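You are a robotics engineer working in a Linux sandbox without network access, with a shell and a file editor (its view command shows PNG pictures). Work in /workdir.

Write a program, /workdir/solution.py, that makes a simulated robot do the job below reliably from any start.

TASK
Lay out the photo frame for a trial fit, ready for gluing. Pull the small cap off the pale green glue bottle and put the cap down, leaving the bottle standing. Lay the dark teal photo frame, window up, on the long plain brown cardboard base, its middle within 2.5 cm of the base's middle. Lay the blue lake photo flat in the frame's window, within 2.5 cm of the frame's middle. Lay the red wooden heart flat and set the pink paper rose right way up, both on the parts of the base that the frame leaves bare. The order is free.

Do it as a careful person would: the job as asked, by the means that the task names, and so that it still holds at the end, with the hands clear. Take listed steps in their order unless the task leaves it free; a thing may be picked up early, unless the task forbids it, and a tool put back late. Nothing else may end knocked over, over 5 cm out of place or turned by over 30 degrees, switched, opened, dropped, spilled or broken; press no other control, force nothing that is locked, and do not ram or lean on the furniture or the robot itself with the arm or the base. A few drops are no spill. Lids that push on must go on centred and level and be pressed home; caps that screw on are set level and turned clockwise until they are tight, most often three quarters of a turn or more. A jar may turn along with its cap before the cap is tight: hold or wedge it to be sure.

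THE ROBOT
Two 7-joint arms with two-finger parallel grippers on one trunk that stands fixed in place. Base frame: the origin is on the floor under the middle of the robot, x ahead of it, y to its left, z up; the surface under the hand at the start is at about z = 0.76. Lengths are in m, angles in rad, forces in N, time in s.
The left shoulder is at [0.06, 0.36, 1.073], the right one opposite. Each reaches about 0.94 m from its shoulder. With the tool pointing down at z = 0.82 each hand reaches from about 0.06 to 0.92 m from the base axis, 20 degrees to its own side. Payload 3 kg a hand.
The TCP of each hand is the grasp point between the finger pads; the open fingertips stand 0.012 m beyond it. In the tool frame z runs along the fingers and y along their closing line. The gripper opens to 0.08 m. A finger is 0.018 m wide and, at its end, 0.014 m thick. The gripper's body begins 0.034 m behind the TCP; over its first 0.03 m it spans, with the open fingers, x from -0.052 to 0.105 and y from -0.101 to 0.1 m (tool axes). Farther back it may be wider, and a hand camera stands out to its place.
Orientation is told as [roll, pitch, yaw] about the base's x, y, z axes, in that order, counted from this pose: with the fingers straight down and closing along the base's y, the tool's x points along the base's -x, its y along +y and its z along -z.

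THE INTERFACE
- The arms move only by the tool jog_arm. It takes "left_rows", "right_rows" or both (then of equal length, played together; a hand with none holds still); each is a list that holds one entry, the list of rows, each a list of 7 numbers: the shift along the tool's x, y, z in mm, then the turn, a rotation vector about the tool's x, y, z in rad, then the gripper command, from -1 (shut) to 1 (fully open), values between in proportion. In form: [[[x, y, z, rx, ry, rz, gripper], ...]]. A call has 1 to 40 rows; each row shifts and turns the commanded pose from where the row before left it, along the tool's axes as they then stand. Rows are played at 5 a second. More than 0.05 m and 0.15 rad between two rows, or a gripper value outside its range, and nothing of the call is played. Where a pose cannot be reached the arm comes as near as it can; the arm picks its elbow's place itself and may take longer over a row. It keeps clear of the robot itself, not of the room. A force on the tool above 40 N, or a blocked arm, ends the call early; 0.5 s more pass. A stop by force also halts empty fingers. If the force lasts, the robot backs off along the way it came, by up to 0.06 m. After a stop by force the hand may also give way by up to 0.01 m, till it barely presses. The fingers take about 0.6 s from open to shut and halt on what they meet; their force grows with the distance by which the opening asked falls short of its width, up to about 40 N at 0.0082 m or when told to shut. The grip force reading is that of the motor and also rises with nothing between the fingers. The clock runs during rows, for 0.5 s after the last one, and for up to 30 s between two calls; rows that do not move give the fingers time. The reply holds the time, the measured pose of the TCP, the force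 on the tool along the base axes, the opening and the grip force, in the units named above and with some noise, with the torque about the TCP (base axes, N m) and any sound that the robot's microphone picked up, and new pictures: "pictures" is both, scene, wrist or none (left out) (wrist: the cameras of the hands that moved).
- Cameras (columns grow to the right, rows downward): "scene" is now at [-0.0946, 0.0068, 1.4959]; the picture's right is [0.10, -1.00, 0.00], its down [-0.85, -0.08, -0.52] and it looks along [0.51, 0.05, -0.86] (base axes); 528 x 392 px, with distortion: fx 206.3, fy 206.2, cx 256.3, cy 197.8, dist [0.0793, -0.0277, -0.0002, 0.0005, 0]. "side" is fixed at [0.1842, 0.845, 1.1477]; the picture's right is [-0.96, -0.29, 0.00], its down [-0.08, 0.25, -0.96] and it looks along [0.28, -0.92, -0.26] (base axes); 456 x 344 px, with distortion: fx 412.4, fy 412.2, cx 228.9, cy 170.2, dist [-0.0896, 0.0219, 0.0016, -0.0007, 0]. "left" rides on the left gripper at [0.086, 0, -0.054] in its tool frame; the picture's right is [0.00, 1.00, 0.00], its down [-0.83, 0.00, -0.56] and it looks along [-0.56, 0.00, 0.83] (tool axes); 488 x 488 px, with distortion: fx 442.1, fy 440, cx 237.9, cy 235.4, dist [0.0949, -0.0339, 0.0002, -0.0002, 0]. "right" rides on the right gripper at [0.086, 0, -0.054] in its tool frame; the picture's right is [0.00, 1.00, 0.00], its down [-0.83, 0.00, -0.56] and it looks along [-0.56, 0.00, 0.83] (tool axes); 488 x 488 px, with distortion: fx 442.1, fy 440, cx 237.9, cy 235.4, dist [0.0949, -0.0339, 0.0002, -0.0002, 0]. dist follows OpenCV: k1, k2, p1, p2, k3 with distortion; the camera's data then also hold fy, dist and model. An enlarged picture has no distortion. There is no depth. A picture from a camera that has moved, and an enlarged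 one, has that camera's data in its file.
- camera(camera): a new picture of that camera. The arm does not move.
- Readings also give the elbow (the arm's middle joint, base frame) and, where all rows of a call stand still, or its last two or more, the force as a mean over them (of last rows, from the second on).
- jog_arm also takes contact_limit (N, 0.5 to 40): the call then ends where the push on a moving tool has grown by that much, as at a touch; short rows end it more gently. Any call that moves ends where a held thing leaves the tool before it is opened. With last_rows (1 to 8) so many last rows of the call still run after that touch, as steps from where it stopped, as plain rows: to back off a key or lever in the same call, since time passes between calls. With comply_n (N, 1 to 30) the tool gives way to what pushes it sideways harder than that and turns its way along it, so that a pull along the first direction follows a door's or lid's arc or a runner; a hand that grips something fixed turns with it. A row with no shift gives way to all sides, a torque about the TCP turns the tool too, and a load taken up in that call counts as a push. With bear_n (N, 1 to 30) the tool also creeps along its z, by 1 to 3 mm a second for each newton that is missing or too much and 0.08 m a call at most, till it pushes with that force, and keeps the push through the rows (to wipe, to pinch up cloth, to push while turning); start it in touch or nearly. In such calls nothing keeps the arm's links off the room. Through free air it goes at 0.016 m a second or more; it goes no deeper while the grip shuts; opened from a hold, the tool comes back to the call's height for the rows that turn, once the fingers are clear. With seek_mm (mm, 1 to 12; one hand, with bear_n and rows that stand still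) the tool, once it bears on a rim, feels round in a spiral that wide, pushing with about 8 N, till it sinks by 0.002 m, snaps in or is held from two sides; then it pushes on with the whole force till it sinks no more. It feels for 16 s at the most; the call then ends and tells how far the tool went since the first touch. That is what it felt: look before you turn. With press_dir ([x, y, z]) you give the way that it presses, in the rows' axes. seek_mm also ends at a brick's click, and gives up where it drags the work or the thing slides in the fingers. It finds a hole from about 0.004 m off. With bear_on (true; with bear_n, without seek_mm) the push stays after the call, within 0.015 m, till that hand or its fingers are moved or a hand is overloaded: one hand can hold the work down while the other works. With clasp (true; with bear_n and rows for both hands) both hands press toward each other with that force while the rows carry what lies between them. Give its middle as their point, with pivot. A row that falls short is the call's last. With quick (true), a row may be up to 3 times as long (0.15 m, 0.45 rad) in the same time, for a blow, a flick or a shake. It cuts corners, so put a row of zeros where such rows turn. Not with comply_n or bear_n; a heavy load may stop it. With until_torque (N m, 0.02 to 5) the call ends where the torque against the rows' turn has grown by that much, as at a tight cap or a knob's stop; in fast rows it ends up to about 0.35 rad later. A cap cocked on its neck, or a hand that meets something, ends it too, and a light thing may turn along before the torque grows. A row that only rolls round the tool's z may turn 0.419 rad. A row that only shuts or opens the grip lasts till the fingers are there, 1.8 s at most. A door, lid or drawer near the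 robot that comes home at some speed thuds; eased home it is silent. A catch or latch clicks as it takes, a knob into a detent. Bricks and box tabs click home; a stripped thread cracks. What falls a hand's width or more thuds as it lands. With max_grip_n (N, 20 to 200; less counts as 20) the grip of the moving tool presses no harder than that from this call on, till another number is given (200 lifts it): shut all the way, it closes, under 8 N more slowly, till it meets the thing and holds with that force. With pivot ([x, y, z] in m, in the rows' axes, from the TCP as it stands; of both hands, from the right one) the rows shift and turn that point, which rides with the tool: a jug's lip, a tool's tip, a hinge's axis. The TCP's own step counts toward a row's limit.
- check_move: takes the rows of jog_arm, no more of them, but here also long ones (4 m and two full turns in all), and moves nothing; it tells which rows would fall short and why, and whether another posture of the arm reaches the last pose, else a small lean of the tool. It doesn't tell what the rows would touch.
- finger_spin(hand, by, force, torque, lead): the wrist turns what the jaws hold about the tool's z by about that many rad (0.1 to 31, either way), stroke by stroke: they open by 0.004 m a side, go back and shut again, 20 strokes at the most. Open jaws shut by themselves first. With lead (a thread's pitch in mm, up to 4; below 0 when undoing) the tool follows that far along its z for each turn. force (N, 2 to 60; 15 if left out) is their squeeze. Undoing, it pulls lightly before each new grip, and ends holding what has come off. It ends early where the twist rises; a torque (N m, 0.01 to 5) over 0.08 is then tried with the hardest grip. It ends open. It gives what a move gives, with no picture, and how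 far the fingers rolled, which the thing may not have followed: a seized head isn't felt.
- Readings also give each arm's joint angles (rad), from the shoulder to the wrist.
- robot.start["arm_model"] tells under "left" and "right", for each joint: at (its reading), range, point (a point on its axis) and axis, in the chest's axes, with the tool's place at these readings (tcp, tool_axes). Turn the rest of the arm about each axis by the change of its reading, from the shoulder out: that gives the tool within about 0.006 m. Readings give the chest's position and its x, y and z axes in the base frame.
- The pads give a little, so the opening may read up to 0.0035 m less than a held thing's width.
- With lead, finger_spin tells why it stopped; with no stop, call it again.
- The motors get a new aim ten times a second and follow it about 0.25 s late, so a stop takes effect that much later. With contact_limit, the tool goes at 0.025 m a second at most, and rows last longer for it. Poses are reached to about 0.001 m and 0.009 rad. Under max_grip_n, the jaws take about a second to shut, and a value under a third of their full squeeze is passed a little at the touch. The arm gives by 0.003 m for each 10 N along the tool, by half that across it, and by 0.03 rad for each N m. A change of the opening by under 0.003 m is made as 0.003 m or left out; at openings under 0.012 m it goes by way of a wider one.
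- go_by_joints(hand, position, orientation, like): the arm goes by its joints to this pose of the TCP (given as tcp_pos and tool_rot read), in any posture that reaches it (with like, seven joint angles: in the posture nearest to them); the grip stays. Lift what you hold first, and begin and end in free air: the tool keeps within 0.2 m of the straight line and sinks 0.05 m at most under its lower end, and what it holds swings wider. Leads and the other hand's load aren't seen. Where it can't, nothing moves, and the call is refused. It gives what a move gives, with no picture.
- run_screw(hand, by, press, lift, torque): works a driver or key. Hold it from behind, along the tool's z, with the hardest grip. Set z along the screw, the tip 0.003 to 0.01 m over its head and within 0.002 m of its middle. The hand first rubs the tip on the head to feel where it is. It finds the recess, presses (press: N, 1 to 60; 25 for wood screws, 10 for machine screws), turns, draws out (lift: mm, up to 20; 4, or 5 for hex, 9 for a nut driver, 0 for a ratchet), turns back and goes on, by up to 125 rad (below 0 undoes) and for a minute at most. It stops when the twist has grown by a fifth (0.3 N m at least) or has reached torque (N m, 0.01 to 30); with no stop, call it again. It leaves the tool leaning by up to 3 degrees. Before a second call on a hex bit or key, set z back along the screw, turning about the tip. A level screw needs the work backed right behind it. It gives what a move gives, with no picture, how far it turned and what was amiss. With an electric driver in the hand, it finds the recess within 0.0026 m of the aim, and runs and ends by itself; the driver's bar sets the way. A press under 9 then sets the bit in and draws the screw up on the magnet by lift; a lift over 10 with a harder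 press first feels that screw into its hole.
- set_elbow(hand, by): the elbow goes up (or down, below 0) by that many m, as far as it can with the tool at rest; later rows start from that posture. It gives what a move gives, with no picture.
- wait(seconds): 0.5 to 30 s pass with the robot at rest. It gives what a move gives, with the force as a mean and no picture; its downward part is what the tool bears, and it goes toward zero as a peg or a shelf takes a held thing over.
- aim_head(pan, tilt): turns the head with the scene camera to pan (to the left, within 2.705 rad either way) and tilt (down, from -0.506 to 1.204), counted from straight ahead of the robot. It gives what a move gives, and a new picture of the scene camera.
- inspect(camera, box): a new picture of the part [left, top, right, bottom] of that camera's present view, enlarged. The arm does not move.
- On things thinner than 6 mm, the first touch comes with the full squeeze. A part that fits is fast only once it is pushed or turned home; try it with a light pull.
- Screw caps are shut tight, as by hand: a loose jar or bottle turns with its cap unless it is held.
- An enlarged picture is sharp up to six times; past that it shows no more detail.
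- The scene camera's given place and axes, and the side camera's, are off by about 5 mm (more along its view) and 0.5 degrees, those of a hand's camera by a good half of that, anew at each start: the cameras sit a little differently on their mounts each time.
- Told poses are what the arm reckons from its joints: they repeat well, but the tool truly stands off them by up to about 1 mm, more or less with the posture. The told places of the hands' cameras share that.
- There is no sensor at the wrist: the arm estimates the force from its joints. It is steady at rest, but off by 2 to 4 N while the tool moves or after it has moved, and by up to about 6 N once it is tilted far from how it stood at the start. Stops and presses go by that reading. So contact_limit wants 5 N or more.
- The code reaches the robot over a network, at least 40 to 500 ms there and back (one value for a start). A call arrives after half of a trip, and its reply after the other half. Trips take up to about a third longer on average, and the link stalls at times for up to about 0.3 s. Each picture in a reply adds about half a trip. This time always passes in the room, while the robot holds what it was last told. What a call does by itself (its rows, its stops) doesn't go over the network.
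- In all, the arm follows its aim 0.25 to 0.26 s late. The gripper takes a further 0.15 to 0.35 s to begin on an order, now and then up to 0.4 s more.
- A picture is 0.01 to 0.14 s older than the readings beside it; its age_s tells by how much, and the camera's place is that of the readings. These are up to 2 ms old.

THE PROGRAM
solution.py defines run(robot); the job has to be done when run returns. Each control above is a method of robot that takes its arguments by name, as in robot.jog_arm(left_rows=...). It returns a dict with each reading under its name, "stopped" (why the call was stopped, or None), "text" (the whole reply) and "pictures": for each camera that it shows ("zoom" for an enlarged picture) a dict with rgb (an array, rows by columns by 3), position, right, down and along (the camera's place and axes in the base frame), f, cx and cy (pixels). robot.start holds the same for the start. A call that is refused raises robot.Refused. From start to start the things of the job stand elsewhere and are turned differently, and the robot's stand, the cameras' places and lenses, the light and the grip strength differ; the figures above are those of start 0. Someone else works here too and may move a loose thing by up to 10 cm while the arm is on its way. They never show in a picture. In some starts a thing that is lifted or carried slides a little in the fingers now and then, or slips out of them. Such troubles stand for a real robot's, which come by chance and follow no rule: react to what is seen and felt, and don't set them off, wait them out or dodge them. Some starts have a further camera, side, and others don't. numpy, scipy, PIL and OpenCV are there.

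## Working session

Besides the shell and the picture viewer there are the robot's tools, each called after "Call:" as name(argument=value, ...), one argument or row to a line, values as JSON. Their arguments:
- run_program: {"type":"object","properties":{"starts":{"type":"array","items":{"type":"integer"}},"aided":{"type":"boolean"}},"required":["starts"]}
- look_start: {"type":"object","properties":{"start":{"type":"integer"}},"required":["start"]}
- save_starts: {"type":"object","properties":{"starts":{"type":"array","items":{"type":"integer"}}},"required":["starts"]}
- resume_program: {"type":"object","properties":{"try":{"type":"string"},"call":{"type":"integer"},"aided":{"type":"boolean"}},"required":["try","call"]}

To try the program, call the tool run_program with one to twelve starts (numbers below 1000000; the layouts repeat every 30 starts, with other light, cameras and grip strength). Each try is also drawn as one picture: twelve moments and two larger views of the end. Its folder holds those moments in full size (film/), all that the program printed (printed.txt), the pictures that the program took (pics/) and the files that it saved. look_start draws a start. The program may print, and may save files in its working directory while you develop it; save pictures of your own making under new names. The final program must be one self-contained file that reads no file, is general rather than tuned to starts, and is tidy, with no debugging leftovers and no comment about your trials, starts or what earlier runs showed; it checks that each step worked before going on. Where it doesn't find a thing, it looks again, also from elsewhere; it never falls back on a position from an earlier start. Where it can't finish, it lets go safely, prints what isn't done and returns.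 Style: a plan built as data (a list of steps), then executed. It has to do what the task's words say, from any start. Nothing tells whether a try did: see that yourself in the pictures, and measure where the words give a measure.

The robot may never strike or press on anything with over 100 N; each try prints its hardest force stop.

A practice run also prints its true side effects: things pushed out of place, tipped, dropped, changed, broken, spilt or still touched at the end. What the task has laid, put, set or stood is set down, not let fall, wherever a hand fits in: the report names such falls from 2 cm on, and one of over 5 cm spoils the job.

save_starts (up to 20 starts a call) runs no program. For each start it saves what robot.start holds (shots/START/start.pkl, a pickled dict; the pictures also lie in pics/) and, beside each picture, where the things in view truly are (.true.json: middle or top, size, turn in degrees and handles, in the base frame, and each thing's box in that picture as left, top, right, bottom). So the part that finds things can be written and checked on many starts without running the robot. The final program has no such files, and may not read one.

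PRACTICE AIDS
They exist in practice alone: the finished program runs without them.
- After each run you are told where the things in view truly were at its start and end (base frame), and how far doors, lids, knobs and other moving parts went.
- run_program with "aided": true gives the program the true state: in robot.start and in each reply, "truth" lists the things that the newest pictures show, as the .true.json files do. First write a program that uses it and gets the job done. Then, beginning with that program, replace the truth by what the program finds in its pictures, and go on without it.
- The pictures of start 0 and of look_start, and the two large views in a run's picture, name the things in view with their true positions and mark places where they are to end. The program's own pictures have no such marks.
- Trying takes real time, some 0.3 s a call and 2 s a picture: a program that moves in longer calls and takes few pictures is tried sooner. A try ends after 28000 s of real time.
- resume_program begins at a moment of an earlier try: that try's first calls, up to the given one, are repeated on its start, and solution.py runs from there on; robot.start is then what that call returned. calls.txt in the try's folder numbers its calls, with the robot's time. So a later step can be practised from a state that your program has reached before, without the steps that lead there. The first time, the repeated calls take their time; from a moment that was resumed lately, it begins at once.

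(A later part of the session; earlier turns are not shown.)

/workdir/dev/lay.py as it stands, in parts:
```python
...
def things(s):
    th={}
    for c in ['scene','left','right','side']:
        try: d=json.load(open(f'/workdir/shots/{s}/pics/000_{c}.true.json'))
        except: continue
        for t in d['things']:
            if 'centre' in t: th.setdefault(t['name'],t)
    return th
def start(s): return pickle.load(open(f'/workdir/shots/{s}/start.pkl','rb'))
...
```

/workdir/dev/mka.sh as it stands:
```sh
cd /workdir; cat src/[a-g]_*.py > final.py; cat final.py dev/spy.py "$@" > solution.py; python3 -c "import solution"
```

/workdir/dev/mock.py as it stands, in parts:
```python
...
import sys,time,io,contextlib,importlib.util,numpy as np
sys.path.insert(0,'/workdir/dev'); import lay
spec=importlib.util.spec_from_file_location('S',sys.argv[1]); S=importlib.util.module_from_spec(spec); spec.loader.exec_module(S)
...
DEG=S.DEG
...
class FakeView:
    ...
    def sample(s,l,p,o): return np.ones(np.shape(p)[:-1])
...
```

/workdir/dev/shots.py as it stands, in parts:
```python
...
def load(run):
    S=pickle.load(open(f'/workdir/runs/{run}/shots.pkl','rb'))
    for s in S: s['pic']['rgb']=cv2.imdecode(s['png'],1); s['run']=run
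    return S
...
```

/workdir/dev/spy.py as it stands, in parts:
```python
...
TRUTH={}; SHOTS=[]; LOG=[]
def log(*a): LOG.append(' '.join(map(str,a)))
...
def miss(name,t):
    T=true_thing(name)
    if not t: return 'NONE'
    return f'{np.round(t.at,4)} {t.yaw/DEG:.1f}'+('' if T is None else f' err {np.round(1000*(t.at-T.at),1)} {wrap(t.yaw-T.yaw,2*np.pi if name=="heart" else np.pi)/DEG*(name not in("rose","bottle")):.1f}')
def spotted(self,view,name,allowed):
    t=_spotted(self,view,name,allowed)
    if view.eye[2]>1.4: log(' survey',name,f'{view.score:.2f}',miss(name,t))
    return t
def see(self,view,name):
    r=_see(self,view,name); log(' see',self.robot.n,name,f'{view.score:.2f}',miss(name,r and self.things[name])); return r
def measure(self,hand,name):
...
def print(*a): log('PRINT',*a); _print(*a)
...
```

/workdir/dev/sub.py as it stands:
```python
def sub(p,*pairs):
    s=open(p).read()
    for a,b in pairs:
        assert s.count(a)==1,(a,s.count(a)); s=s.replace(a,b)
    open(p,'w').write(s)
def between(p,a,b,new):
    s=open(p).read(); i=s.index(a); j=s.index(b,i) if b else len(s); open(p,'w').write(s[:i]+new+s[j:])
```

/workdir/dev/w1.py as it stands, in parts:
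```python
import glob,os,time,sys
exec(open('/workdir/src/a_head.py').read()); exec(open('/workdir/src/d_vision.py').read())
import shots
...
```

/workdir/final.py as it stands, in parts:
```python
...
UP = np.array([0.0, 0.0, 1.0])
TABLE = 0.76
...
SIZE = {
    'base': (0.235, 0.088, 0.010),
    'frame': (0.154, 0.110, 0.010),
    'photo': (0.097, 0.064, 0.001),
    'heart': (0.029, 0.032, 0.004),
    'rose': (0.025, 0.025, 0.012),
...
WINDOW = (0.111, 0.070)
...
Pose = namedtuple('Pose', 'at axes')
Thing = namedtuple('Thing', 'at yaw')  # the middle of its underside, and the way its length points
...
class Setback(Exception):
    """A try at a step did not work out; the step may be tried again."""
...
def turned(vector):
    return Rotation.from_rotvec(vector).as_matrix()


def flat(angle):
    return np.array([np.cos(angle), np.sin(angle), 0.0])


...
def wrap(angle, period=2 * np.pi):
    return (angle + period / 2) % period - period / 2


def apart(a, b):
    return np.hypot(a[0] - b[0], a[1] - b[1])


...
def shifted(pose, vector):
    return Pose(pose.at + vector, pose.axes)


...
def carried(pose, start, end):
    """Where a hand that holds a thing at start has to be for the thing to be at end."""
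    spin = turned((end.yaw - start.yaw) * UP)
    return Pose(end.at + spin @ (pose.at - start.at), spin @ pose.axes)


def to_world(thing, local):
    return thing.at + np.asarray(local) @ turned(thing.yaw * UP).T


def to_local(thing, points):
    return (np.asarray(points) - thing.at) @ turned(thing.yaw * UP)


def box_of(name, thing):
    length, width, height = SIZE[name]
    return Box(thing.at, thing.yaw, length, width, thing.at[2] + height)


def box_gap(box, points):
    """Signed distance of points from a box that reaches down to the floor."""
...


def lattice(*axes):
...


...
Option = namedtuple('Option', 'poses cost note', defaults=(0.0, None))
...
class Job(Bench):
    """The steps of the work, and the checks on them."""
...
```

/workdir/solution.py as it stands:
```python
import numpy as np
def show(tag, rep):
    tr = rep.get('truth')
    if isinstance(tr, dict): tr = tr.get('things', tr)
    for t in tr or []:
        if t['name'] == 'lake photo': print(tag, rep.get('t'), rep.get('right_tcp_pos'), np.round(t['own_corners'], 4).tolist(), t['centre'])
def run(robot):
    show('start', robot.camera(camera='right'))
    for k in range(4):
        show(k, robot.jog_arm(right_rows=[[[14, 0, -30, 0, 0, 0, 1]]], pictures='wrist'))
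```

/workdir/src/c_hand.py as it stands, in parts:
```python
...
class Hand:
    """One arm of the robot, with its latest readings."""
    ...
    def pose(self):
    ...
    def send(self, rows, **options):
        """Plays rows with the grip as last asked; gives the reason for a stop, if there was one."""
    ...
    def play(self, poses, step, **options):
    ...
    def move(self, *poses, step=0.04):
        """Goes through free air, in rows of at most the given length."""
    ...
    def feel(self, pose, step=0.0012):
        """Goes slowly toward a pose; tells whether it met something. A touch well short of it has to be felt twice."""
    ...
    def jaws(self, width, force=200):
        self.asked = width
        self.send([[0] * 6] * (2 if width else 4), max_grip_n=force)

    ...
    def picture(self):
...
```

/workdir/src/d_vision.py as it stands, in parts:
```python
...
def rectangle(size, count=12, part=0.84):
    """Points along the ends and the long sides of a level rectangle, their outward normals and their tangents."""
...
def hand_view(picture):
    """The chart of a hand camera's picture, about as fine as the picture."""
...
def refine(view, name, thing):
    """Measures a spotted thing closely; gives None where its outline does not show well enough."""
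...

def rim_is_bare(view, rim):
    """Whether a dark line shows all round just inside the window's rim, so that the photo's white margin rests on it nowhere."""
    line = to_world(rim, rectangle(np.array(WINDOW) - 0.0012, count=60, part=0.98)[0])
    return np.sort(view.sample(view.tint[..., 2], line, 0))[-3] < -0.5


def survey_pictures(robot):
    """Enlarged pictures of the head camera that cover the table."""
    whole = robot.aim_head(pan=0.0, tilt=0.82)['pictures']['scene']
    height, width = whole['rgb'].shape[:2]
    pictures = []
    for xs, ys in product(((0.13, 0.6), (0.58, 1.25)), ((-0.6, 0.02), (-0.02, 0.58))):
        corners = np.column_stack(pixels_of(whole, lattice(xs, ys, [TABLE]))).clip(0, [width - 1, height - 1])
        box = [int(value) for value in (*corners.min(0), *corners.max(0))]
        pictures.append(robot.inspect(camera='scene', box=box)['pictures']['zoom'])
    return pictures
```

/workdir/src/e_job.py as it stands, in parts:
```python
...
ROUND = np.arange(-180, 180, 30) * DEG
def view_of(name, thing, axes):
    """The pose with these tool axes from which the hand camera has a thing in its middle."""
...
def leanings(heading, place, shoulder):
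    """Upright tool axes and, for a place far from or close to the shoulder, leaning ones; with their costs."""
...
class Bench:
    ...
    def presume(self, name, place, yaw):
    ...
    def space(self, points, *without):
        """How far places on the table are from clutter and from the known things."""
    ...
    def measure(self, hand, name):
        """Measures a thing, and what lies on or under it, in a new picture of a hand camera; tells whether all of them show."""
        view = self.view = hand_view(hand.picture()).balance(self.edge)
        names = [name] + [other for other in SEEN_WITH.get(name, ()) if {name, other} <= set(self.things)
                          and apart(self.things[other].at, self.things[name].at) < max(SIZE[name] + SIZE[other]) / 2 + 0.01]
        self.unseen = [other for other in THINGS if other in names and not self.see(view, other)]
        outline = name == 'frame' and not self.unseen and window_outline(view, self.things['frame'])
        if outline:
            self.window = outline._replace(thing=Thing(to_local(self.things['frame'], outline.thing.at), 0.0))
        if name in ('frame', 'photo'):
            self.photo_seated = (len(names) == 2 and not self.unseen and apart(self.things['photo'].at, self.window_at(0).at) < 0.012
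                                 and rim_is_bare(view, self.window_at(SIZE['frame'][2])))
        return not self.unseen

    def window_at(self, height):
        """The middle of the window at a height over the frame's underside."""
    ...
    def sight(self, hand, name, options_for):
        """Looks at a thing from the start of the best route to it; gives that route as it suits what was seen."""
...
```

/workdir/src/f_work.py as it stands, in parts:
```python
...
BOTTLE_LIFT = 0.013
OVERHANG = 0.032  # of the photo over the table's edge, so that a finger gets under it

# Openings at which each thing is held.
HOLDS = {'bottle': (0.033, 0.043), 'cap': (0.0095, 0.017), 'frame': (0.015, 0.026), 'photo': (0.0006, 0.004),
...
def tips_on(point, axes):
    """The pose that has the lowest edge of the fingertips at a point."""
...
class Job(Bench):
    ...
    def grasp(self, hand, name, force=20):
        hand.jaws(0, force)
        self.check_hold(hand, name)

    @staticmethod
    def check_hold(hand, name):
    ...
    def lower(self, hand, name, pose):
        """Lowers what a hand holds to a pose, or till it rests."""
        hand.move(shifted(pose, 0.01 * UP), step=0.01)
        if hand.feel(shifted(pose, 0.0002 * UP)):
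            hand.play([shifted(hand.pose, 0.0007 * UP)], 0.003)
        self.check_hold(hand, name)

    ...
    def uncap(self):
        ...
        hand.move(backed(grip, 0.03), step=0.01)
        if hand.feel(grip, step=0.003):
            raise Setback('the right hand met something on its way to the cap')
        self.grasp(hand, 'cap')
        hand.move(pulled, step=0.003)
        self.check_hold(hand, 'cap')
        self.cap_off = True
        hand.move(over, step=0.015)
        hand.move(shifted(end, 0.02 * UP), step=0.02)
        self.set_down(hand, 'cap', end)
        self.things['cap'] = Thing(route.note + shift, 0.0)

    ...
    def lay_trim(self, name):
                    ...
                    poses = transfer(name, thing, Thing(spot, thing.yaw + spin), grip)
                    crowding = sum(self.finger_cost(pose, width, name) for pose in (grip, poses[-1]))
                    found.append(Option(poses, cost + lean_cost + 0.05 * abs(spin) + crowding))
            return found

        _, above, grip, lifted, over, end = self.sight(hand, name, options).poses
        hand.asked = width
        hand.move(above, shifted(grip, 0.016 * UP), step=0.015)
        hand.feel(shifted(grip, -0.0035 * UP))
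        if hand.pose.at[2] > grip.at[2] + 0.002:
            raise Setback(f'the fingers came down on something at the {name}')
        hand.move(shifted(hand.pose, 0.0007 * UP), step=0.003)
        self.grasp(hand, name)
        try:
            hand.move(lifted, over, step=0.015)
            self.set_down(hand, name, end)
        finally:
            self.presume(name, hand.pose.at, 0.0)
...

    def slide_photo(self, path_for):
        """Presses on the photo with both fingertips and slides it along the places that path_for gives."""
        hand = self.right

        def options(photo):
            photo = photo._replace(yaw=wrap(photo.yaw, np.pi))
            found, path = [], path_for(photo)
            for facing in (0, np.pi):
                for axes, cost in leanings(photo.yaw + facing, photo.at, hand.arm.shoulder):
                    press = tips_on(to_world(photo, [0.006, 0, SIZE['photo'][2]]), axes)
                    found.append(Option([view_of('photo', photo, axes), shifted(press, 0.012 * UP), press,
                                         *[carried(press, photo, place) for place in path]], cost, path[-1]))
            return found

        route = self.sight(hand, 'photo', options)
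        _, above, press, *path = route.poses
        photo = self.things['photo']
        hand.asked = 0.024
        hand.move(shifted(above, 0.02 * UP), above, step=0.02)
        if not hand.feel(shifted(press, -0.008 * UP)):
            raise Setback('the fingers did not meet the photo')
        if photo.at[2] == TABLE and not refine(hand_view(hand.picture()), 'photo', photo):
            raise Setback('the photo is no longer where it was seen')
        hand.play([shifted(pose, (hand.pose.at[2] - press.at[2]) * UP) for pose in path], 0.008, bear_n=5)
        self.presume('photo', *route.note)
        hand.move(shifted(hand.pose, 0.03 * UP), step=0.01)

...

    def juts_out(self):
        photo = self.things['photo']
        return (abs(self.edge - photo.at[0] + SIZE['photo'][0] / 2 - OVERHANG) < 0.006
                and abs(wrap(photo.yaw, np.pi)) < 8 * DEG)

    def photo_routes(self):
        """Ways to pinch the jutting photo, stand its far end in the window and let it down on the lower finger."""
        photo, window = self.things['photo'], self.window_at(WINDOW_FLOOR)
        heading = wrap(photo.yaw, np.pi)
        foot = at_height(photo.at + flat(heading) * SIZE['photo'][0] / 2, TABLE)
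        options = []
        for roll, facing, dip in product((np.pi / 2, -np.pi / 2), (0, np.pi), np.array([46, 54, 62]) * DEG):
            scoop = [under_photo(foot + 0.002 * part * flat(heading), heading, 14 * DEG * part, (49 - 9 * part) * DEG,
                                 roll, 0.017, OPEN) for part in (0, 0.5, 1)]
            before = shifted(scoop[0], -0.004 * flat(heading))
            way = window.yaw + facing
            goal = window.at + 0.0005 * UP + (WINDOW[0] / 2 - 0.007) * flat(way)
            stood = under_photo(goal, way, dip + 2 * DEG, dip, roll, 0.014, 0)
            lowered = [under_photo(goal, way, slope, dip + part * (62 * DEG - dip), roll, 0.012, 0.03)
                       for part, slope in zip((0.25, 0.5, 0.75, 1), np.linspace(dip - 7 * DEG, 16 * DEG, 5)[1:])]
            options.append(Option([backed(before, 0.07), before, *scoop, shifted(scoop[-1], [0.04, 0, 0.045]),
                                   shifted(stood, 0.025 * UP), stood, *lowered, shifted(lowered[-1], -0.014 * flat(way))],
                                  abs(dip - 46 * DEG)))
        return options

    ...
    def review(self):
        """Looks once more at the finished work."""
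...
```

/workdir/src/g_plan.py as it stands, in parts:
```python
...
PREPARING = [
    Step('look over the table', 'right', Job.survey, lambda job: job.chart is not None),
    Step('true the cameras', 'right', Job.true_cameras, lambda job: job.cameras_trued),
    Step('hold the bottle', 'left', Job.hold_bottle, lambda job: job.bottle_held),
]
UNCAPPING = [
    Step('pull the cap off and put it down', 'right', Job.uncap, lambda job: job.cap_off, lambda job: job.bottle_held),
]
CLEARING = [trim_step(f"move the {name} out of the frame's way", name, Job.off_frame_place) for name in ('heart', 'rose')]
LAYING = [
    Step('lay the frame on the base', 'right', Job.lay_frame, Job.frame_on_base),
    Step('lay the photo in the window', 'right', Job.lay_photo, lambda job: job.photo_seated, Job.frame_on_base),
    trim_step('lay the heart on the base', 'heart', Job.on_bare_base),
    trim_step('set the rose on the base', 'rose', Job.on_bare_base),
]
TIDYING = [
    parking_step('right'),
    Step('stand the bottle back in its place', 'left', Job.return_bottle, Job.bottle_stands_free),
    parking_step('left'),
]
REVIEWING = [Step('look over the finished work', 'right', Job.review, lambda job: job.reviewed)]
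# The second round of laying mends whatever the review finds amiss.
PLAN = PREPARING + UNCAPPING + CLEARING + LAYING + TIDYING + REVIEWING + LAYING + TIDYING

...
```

```bash
cd /workdir; cat > /tmp/ed.py <<'E'
import sys; sys.path.insert(0,'/workdir/dev')
from sub import sub, between
F='/workdir/src/f_work.py'
sub('/workdir/src/c_hand.py',("        self.send([[0] * 6] * (2 if width else 4), max_grip_n=force)","        return self.send([[0] * 6] * (2 if width else 4), max_grip_n=force)"))
sub(F,
("""        hand.jaws(0, force)
        self.check_hold(hand, name)
""","""        if hand.jaws(0, force):
            raise Setback(f'the fingers caught on something at the {name}')
        self.check_hold(hand, name)
"""),
("""        \"\"\"Lowers what a hand holds to a pose, or till it rests.\"\"\"
        hand.move(shifted(pose, 0.01 * UP), step=0.01)
""","""        \"\"\"Lowers what a hand holds to a pose, or till it rests; it may have slid down in the fingers.\"\"\"
        if hand.pose.at[2] > pose.at[2] + 0.03:
            hand.move(shifted(pose, 0.025 * UP), step=0.015)
"""),
("        hand.move(shifted(end, 0.02 * UP), step=0.02)\n",""),
("        hand.feel(shifted(grip, -0.0035 * UP))\n","        hand.feel(shifted(grip, -0.008 * UP))\n"),
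("(WINDOW[0] / 2 - 0.007) * flat(way)","(WINDOW[0] / 2 - 0.01) * flat(way)"),
("""so that a finger gets under it
""","""so that a finger gets under it
PHOTO_POINTS = lattice(*[np.linspace(-0.5, 0.5, 4)] * 2, [0]) * SIZE['photo']
"""),
)
between(F,"    def slide_photo(self","    def juts_out",'''    def leans(self, photo):
        """Whether a photo that is not on the frame lies partly on the frame or the base."""
        points = to_world(photo, PHOTO_POINTS) * [1, 1, 0]
        gap = min(box_gap(box_of(name, self.things[name]), points).min() for name in ('frame', 'base'))
        return gap < 0 and photo.at[2] <= self.things['frame'].at[2]

    def press_spot(self, photo):
        """Where the fingertips press on the photo: in its middle or, so as not to bend one that leans, at its low edge."""
        if not self.leans(photo):
            return Thing(to_world(photo, [0.006, 0, 0]), photo.yaw)
        edges = [Thing(photo.at + reach * flat(photo.yaw + turn * DEG), photo.yaw + turn * DEG)
                 for reach, turn in ((0.032, 0), (0.019, 90), (0.032, 180), (0.019, 270))]
        return max(edges, key=lambda edge: self.space(to_world(edge, lattice([0], [-0.02, 0.02], [0])), 'photo').min())

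    def slide_photo(self, path_for):
        """Presses on the photo with both fingertips and slides it along the places that path_for gives."""
        hand = self.right

        def options(photo):
            photo = photo._replace(yaw=wrap(photo.yaw, np.pi))
            found, spot, path = [], self.press_spot(photo), path_for(photo)
            for facing in (0, np.pi):
                for axes, cost in leanings(spot.yaw + facing, photo.at, hand.arm.shoulder):
                    press = tips_on(spot.at + SIZE['photo'][2] * UP, axes)
                    found.append(Option([view_of('photo', photo, axes), shifted(press, 0.012 * UP), press,
                                         *[carried(press, photo, place) for place in path]], cost, path[-1]))
            return found

        route = self.sight(hand, 'photo', options)
        _, above, press, *path = route.poses
        photo = self.things['photo']
        hand.asked = 0.024
        hand.move(shifted(above, 0.02 * UP), above, step=0.02)
        if not hand.feel(shifted(press, (TABLE - 0.008 - photo.at[2]) * UP)):
            raise Setback('the fingers did not meet the photo')
        if photo.at[2] == TABLE and not self.leans(photo) and not refine(hand_view(hand.picture()), 'photo', photo):
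            raise Setback('the photo is no longer where it was seen')
        hand.play([shifted(pose, (hand.pose.at[2] - press.at[2]) * UP) for pose in path], 0.008, bear_n=5)
        self.presume('photo', *route.note)
        hand.move(shifted(hand.pose, 0.03 * UP), step=0.01)

    def way_clear(self, photo):
        """The place to which a leaning photo is best drawn off what it leans on."""
        shifts = np.array([reach * flat(way) for reach in (0.03, 0.05, 0.07, 0.09) for way in ROUND])
        points = to_world(photo, PHOTO_POINTS) + np.linspace(0, shifts, 6)[:, :, None]
        crowding = (np.maximum(0.012 - self.space(points, 'photo'), 0) ** 2).sum(2)
        lengths, ends = np.linalg.norm(shifts, axis=1), photo.at + shifts
        costs = (lengths * (1 + 3000 * crowding.mean(0)) + 1000 * crowding[-1]
                 + 0.3 * np.linalg.norm(ends[:, :2] - [self.edge, 0], axis=1) + (ends[:, 0] < self.edge + 0.05))
        return [photo._replace(at=ends[np.argmin(costs)])]

    def way_to_edge(self, photo):
        """Two places by which the photo slides clear of other things till it juts over the table's edge."""
        if self.leans(photo):
            return self.way_clear(photo)
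        last = self.edge - OVERHANG + SIZE['photo'][0] / 2
        back, aside, end_y = lattice([-0.03, 0, 0.05, 0.12], np.arange(-3, 16) * 0.02, np.arange(-3, 5) * 0.04).T
        bends = np.stack(np.broadcast_arrays(np.maximum(last, photo.at[0] - back), photo.at[1] + aside, photo.at[2]), 1)
        ends = np.stack(np.broadcast_arrays(last, end_y, photo.at[2]), 1)
        middles = np.concatenate([np.linspace(photo.at, bends, 8), np.linspace(bends, ends, 14)])
        crowding = np.maximum(0.025 - self.space(middles[:, :, None] + PHOTO_POINTS, 'photo').min(2), 0) ** 2
        lengths = np.linalg.norm(np.diff(middles, axis=0), axis=2).sum(0)
        best = np.argmin(500 * crowding.sum(0) + lengths + 0.3 * np.abs(end_y - 0.02))
        return [Thing(bends[best], photo.yaw if back[best] == aside[best] == 0 else 0.0), Thing(ends[best], 0.0)]

''')
between('/workdir/src/d_vision.py',"def rim_is_bare","def survey_pictures",'''def lies_within(view, rim, photo):
    """Whether the photo rests nowhere on the window's rim.

    A dark line has to show between the rim and the white margin. At the near end the rim hides
    that line, so there the photo has to stop well short of it.
    """
    near, offset = np.sign(to_local(rim, view.eye)[0]), to_local(rim, photo.at)
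    points, normals, _ = rectangle(np.array(WINDOW) - 0.0012, count=60, part=0.98)
    line = view.sample(view.tint[..., 2], to_world(rim, points[normals[:, 0] != near]), 0)
    return np.sort(line)[-3] < -0.5 and near * offset[0] < 0.0045 and apart(rim.at, photo.at) < 0.012


''')
sub('/workdir/src/e_job.py',("""(len(names) == 2 and not self.unseen and apart(self.things['photo'].at, self.window_at(0).at) < 0.012
                                 and rim_is_bare(view, self.window_at(SIZE['frame'][2])))""","""(len(names) == 2 and not self.unseen
                                 and lies_within(view, self.window_at(SIZE['frame'][2]), self.things['photo']))"""))
sub('/workdir/src/g_plan.py',("""# The second round of laying mends whatever the review finds amiss.
PLAN = PREPARING + UNCAPPING + CLEARING + LAYING + TIDYING + REVIEWING + LAYING + TIDYING""","""# Later rounds of laying mend whatever has shifted meanwhile, or is found amiss in the review.
PLAN = PREPARING + UNCAPPING + CLEARING + 2 * LAYING + TIDYING + REVIEWING + 2 * LAYING + TIDYING"""))
sub('/workdir/dev/spy.py',("""def spotted(self,view,name,allowed):""","""def bow():
    t=TRUTH.get('lake photo')
    return '' if not t else f" corners {[round(1000*(c[2]-TABLE)) for c in t['own_corners']]} top {round(1000*(t['top_z']-TABLE))}"
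def spotted(self,view,name,allowed):"""),
("miss(name,r and self.things[name])); return r","miss(name,r and self.things[name]),bow() if name=='photo' else ''); return r"))
E
python3 /tmp/ed.py; sh dev/mka.sh; sed -n 1,200p dev/mock.py; cat dev/mk2.sh
```

```text
"""Kinematic stand-in for the robot: only for checking routes offline."""
import sys,time,io,contextlib,importlib.util,numpy as np
sys.path.insert(0,'/workdir/dev'); import lay
spec=importlib.util.spec_from_file_location('S',sys.argv[1]); S=importlib.util.module_from_spec(spec); spec.loader.exec_module(S)
from scipy.spatial.transform import Rotation as Rot
DEG=S.DEG
class Mock:
    Refused=RuntimeError
    def __init__(m,s,jit=0):
        st=lay.start(s%30); th=lay.things(s%30); rng=np.random.default_rng(s)
        m.T={k:S.Thing(S.at_height(th[n]['centre'],0.76),(th[n].get('yaw',-83)+90)*DEG) for k,n in S.NAMES.items() if k!='cap'}
        m.edge=m.T['photo'].at[0]-0.38
        if s>=30:
            k=['base','heart','rose','frame','bottle'][(s//30-1)%5]
            for _ in range(200):
                t=S.Thing(m.T[k].at+rng.uniform(0.04,0.1)*S.flat(rng.uniform(0,7)),m.T[k].yaw+rng.uniform(-.5,.5))
                P=S.to_world(t,S.lattice(np.linspace(-.5,.5,7),np.linspace(-.5,.5,5),[0])*S.SIZE[k])*[1,1,0]
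                if P[:,0].min()>m.edge+0.01 and all(S.box_gap(S.box_of(o,m.T[o]),P).min()>0.015 for o in m.T if o!=k) and t.at[0]<0.92: m.T[k]=t; break
        m.arm={h:S.Arm(st['arm_model'][h],np.array(st['chest position'])) for h in('left','right')}
        m.q={h:np.array(st[h+'_joint angles']) for h in m.arm}; m.op={h:0.08 for h in m.arm}; m.held={h:None for h in m.arm}
        m.t=0; m.calls=0; m.pic=st['pictures']; m.swings=0; m.minlim=9; m.npic=0
        m.start={**st,**m.rep()}
    def pose(m,h):
        a,R=m.arm[h].forward(m.q[h][None])[:2]; return S.Pose(a[0],R[0])
    def rep(m,stop=None):
        r={'t':round(m.t,1),'stopped':stop}
        for h in m.arm:
            p=m.pose(h); r[h+'_tcp_pos']=np.round(p.at,4).tolist(); r[h+'_tool_rot']=Rot.from_matrix(p.axes@S.TOOL_AT_REST).as_euler('xyz').tolist()
            r[h+'_joint angles']=m.q[h].tolist(); r[h+'_opening']=m.op[h]; r[h+'_contact_force']=[0,0,0]; r[h+'_grip_force']=20
        S.true_thing=lambda n: m.T.get(n)
        return r
    def support(m,p,skip=None):
        z=0.76
        for k in('base','frame'):
            if k!=skip and S.box_gap(S.box_of(k,m.T[k]),p*[1,1,0])<0: z=max(z,m.T[k].at[2]+(0.01 if k=='base' else 0.004))
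        return z
    def jog_arm(m,**a):
        h='left' if 'left_rows' in a else 'right'; rows=a[h+'_rows'][0]; p=m.pose(h); m.calls+=1; m.t+=0.8; stop=None
        assert len(rows)<=40
        for r in rows:
            assert np.linalg.norm(r[:3])<=50 and np.linalg.norm(r[3:6])<=0.15
            old=p; p=S.Pose(p.at+p.axes@r[:3]/1000,p.axes@S.turned(r[3:6])); m.t+=max(0.2,np.linalg.norm(r[:3])/25 if 'contact_limit' in a else 0)
            q=m.q[h][None]
            for _ in range(4): q,_m=m.arm[h].follow(q,S.Pose(p.at[None],p.axes[None]))
            m.q[h]=q[0]; m.minlim=min(m.minlim,np.minimum(q-m.arm[h].low,m.arm[h].high-q).min())
            k=m.held[h] or ('photo' if 'bear_n' in a else None)
            if k:
                d=p.axes@old.axes.T; m.T[k]=S.Thing(p.at+d@(m.T[k].at-old.at),m.T[k].yaw+Rot.from_matrix(d).as_rotvec()[2])
            w=(r[6]+1)*0.04
            if w<1e-6 and not m.held[h]:
                k=min(m.T,key=lambda k:np.linalg.norm(m.T[k].at+[0,0,0.06*(k=='bottle')]-p.at)-{'frame':.04,'photo':.04,'base':-1}.get(k,0))
                if k=='bottle' and h=='right': k='cap'; m.T[k]=S.Thing(m.T['bottle'].at+[0,0,.109],0)
                m.held[h]=k; m.op[h]={'cap':.0126,'bottle':.038,'heart':.027,'rose':.024,'frame':.0187,'photo':.0017}[k]; m.t+=2
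            elif w>1e-6:
                k=m.held[h]; m.op[h]=w; m.held[h]=None
                if k=='photo': m.T[k]=S.Thing(m.T['frame'].at+[0,0,.004],m.T['frame'].yaw)
                elif k: m.T[k]=m.T[k]._replace(at=S.at_height(m.T[k].at,m.support(m.T[k].at,k)))
            if 'contact_limit' in a:
                k=m.held[h]; low=m.T[k].at if k else min(S.fingertips(p,m.op[h]),key=lambda v:v[2])
                if low[2]<m.support(m.T[k].at if k else p.at,k)-0.0001 and p.at[0]>m.edge: stop='force'; break
        return m.rep(stop)
    def go_by_joints(m,hand,position,orientation,like):
        m.t+=1.5+np.abs(m.q[hand]-like).max(); m.q[hand]=np.array(like); m.calls+=1; m.swings+=1; return m.rep()
    def camera(m,camera): m.calls+=1; m.npic+=1; return {**m.rep(),'pictures':m.pic}
    def aim_head(m,**a): return m.camera('scene')
    def inspect(m,**a): return m.camera('scene')
class FakeView:
    eye=np.array([0,0,1.]); score=1
    def balance(s,e): return s
    def table_edge(s,*a): return M.edge+0.002
    def sample(s,l,p,o): return np.ones(np.shape(p)[:-1])
S.hand_view=lambda p: FakeView()
def f_see(self,view,name):
    t=M.T[name]; old=self.things.get(name)
    if old and name not in S.PATCH: t=t._replace(yaw=old.yaw+S.wrap(t.yaw-old.yaw,np.pi))
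    self.things[name]=t; self.presumed.discard(name); return True
def f_survey(self,ruled_out=()):
    self.park(self.right); self.bottle_held or self.park(self.left)
    if self.chart is None: self.edge=M.edge
    self.chart=FakeView()
    for n in S.THINGS: self.things.setdefault(n,M.T[n])
S._see=f_see; S.Bench.survey=f_survey; S.PLAN[0]=S.PLAN[0]._replace(action=f_survey)
S.rim_is_bare=lambda v,r: True; S.refine=lambda v,n,t: t; S.nozzle_shows=lambda v,b: 'cap' in M.T
S.window_outline=lambda v,f: S.Outline(f,np.ones(4),1.0)
class Quiet(S.Spy):
    def __getattr__(s,k):
        def call(**a):
            rep=getattr(s.r,k)(**a)
            if k in('jog_arm','go_by_joints'):
                h=a.get('hand') or ('left' if 'left_rows' in a else 'right'); print(' ',k,h,rep['t'],rep[h+'_tcp_pos'],np.round(rep[h+'_joint angles'],2),rep['stopped'] or '')
            return rep
        return call
S.Spy=Quiet; S.log=print; S.print=print
import os; os.chdir('/tmp')
for s in eval(sys.argv[2]):
    M=m=Mock(s); t0=time.time(); f=io.StringIO()
    with contextlib.redirect_stdout(f): S.run(m)
    out=f.getvalue(); step=''; bad=[]
    for l in out.splitlines():
        if l.startswith('STEP'): step=l
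        if l.startswith(('Trying','Not done','Traceback','PRESS')): bad.append(l)
    if len(sys.argv)>3: print(out)
    print(s,f'sim {m.t:.0f}s calls {m.calls} pics {m.npic} swings {m.swings} lim {m.minlim:.2f} cpu {time.time()-t0:.0f}s',bad or '',flush=True)
cd /workdir/dev; (OMP_NUM_THREADS=1 python3 mock.py ${3:-../solution.py} "range($1,$2,2)" > /tmp/a.txt &  OMP_NUM_THREADS=1 python3 mock.py ${3:-../solution.py} "range($1+1,$2,2)" > /tmp/b.txt; wait); sort -n /tmp/a.txt /tmp/b.txt > /tmp/c.txt
grep '\[' /tmp/c.txt | cut -c1-260; awk '{s+=$3; c+=$5; w+=$9; n++; if($11<0.02)l++} END{print n,"runs: sim",s/n,"calls",c/n,"swings",w/n,"at limit",l}' /tmp/c.txt
```

```bash
cd /workdir; sed -i 's/S.rim_is_bare=lambda v,r: True/S.lies_within=lambda v,r,p: S.apart(r.at,p.at)<0.012/' dev/mock.py; time sh dev/mk2.sh 0 30; nproc
cat > dev/chaos.py <<'E'

# ======== development only: lets one thing go in mid-carry, to try the recovery
CHAOS=eval(open('/workdir/dev/chaos.txt').read()) if False else __CHAOS__
_grasp,_play=Job.grasp,Hand.play
HELD={}
def grasp(self,hand,name,force=20):
    _grasp(self,hand,name,force); HELD[hand.side]=name
def play(self,poses,step,**o):
    key=round(self.robot.start['right_tcp_pos'][0],4)
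    plan=CHAOS.get(key)
    name=HELD.get(self.side) if self.asked==0 else None
    if plan and name==plan[0] and len(poses)>=2:
        del CHAOS[key]
        a,b=poses[0],poses[-1]; part=plan[1]
        mid=Pose(a.at+part*(b.at-a.at)+np.array(plan[2]),a.axes@turned(part*Rotation.from_matrix(a.axes.T@b.axes).as_rotvec()))
        _play(self,[a,mid],step,**o); log('CHAOS',plan)
        self.jaws(self.opening+0.03); self.jaws(0,20)
        return 'the held thing left the tool'
    return _play(self,poses,step,**o)
Job.grasp,Hand.play=grasp,play
E
python3 - <<'E'
import pickle
for s in range(40):
    st=pickle.load(open(f'/workdir/shots/{s}/start.pkl','rb')); print(s,st['right_tcp_pos'][0],end='; ')
E
```

```text
30 runs: sim 254.667 calls 116.233 swings 4.73333 at limit 3
2
0 0.5343; 1 0.5827; 2 0.5731; 3 0.5896; 4 0.5812; 5 0.529; 6 0.5264; 7 0.5525; 8 0.6486; 9 0.5683; 10 0.6181; 11 0.6146; 12 0.4213; 13 0.5563; 14 0.5311; 15 0.5883; 16 0.6365; 17 0.6075; 18 0.491; 19 0.5329; 20 0.4765; 21 0.6139; 22 0.6231; 23 0.6144; 24 0.5844; 25 0.6444; 26 0.5346; 27 0.6504; 28 0.6412; 29 0.5434; 30 0.552; 31 0.5872; 32 0.5108; 33 0.455; 34 0.6333; 35 0.5161; 36 0.6656; 37 0.4726; 38 0.5189; 39 0.5278; 
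real	1m25.737s
user	2m31.449s
sys	0m5.007s
```

```bash
cd /workdir; cat > dev/chaos.py <<'E'

# ======== development only: lets one thing go in mid-carry, to try the recovery
_grasp,_play=Job.grasp,Hand.play
HELD={}
def grasp(self,hand,name,force=20):
    _grasp(self,hand,name,force); HELD[hand.side]=name
def play(self,poses,step,**o):
    key=round(self.robot.start['right_tcp_pos'][0],4)
    plan=CHAOS.get(key)
    name=HELD.get(self.side) if self.asked==0 else None
    if plan and name==plan[0] and (len(poses)>=2 or name=='cap' and step>0.01):
        del CHAOS[key]
        a,b=poses[0],poses[-1]; part=plan[1]
        mid=Pose(a.at+part*(b.at-a.at)+np.array(plan[2]),a.axes@turned(part*Rotation.from_matrix(a.axes.T@b.axes).as_rotvec()))
        _play(self,[a,mid],step,**o); log('CHAOS',plan)
        self.jaws(self.opening+0.03); self.jaws(0,20)
        return 'the held thing left the tool'
    return _play(self,poses,step,**o)
Job.grasp,Hand.play=grasp,play
E
cat > dev/mkchaos.py <<'E'
import pickle,sys
P=eval(sys.argv[1])
open('/tmp/chaos_plan.py','w').write('\nCHAOS='+repr({pickle.load(open(f'/workdir/shots/{s}/start.pkl','rb'))['right_tcp_pos'][0]:p for s,p in P.items()})+'\n')
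E
python3 dev/mkchaos.py "{0:('photo',.85,[.03,0,0]),1:('photo',.7,[0,0,0]),2:('photo',1,[0,.05,0]),3:('photo',.4,[0,0,0]),4:('photo',1,[.07,0,.01]),5:('rose',.75,[0,0,0]),6:('heart',.6,[0,0,0]),7:('frame',.7,[0,0,0]),8:('bottle',.5,[0,0,0]),9:('cap',1,[0,0,0]),10:('rose',1,[0,0,.005]),11:('photo',.15,[0,0,0])}"; sh dev/mka.sh dev/chaos.py /tmp/chaos_plan.py
```

```text
(no output)
```

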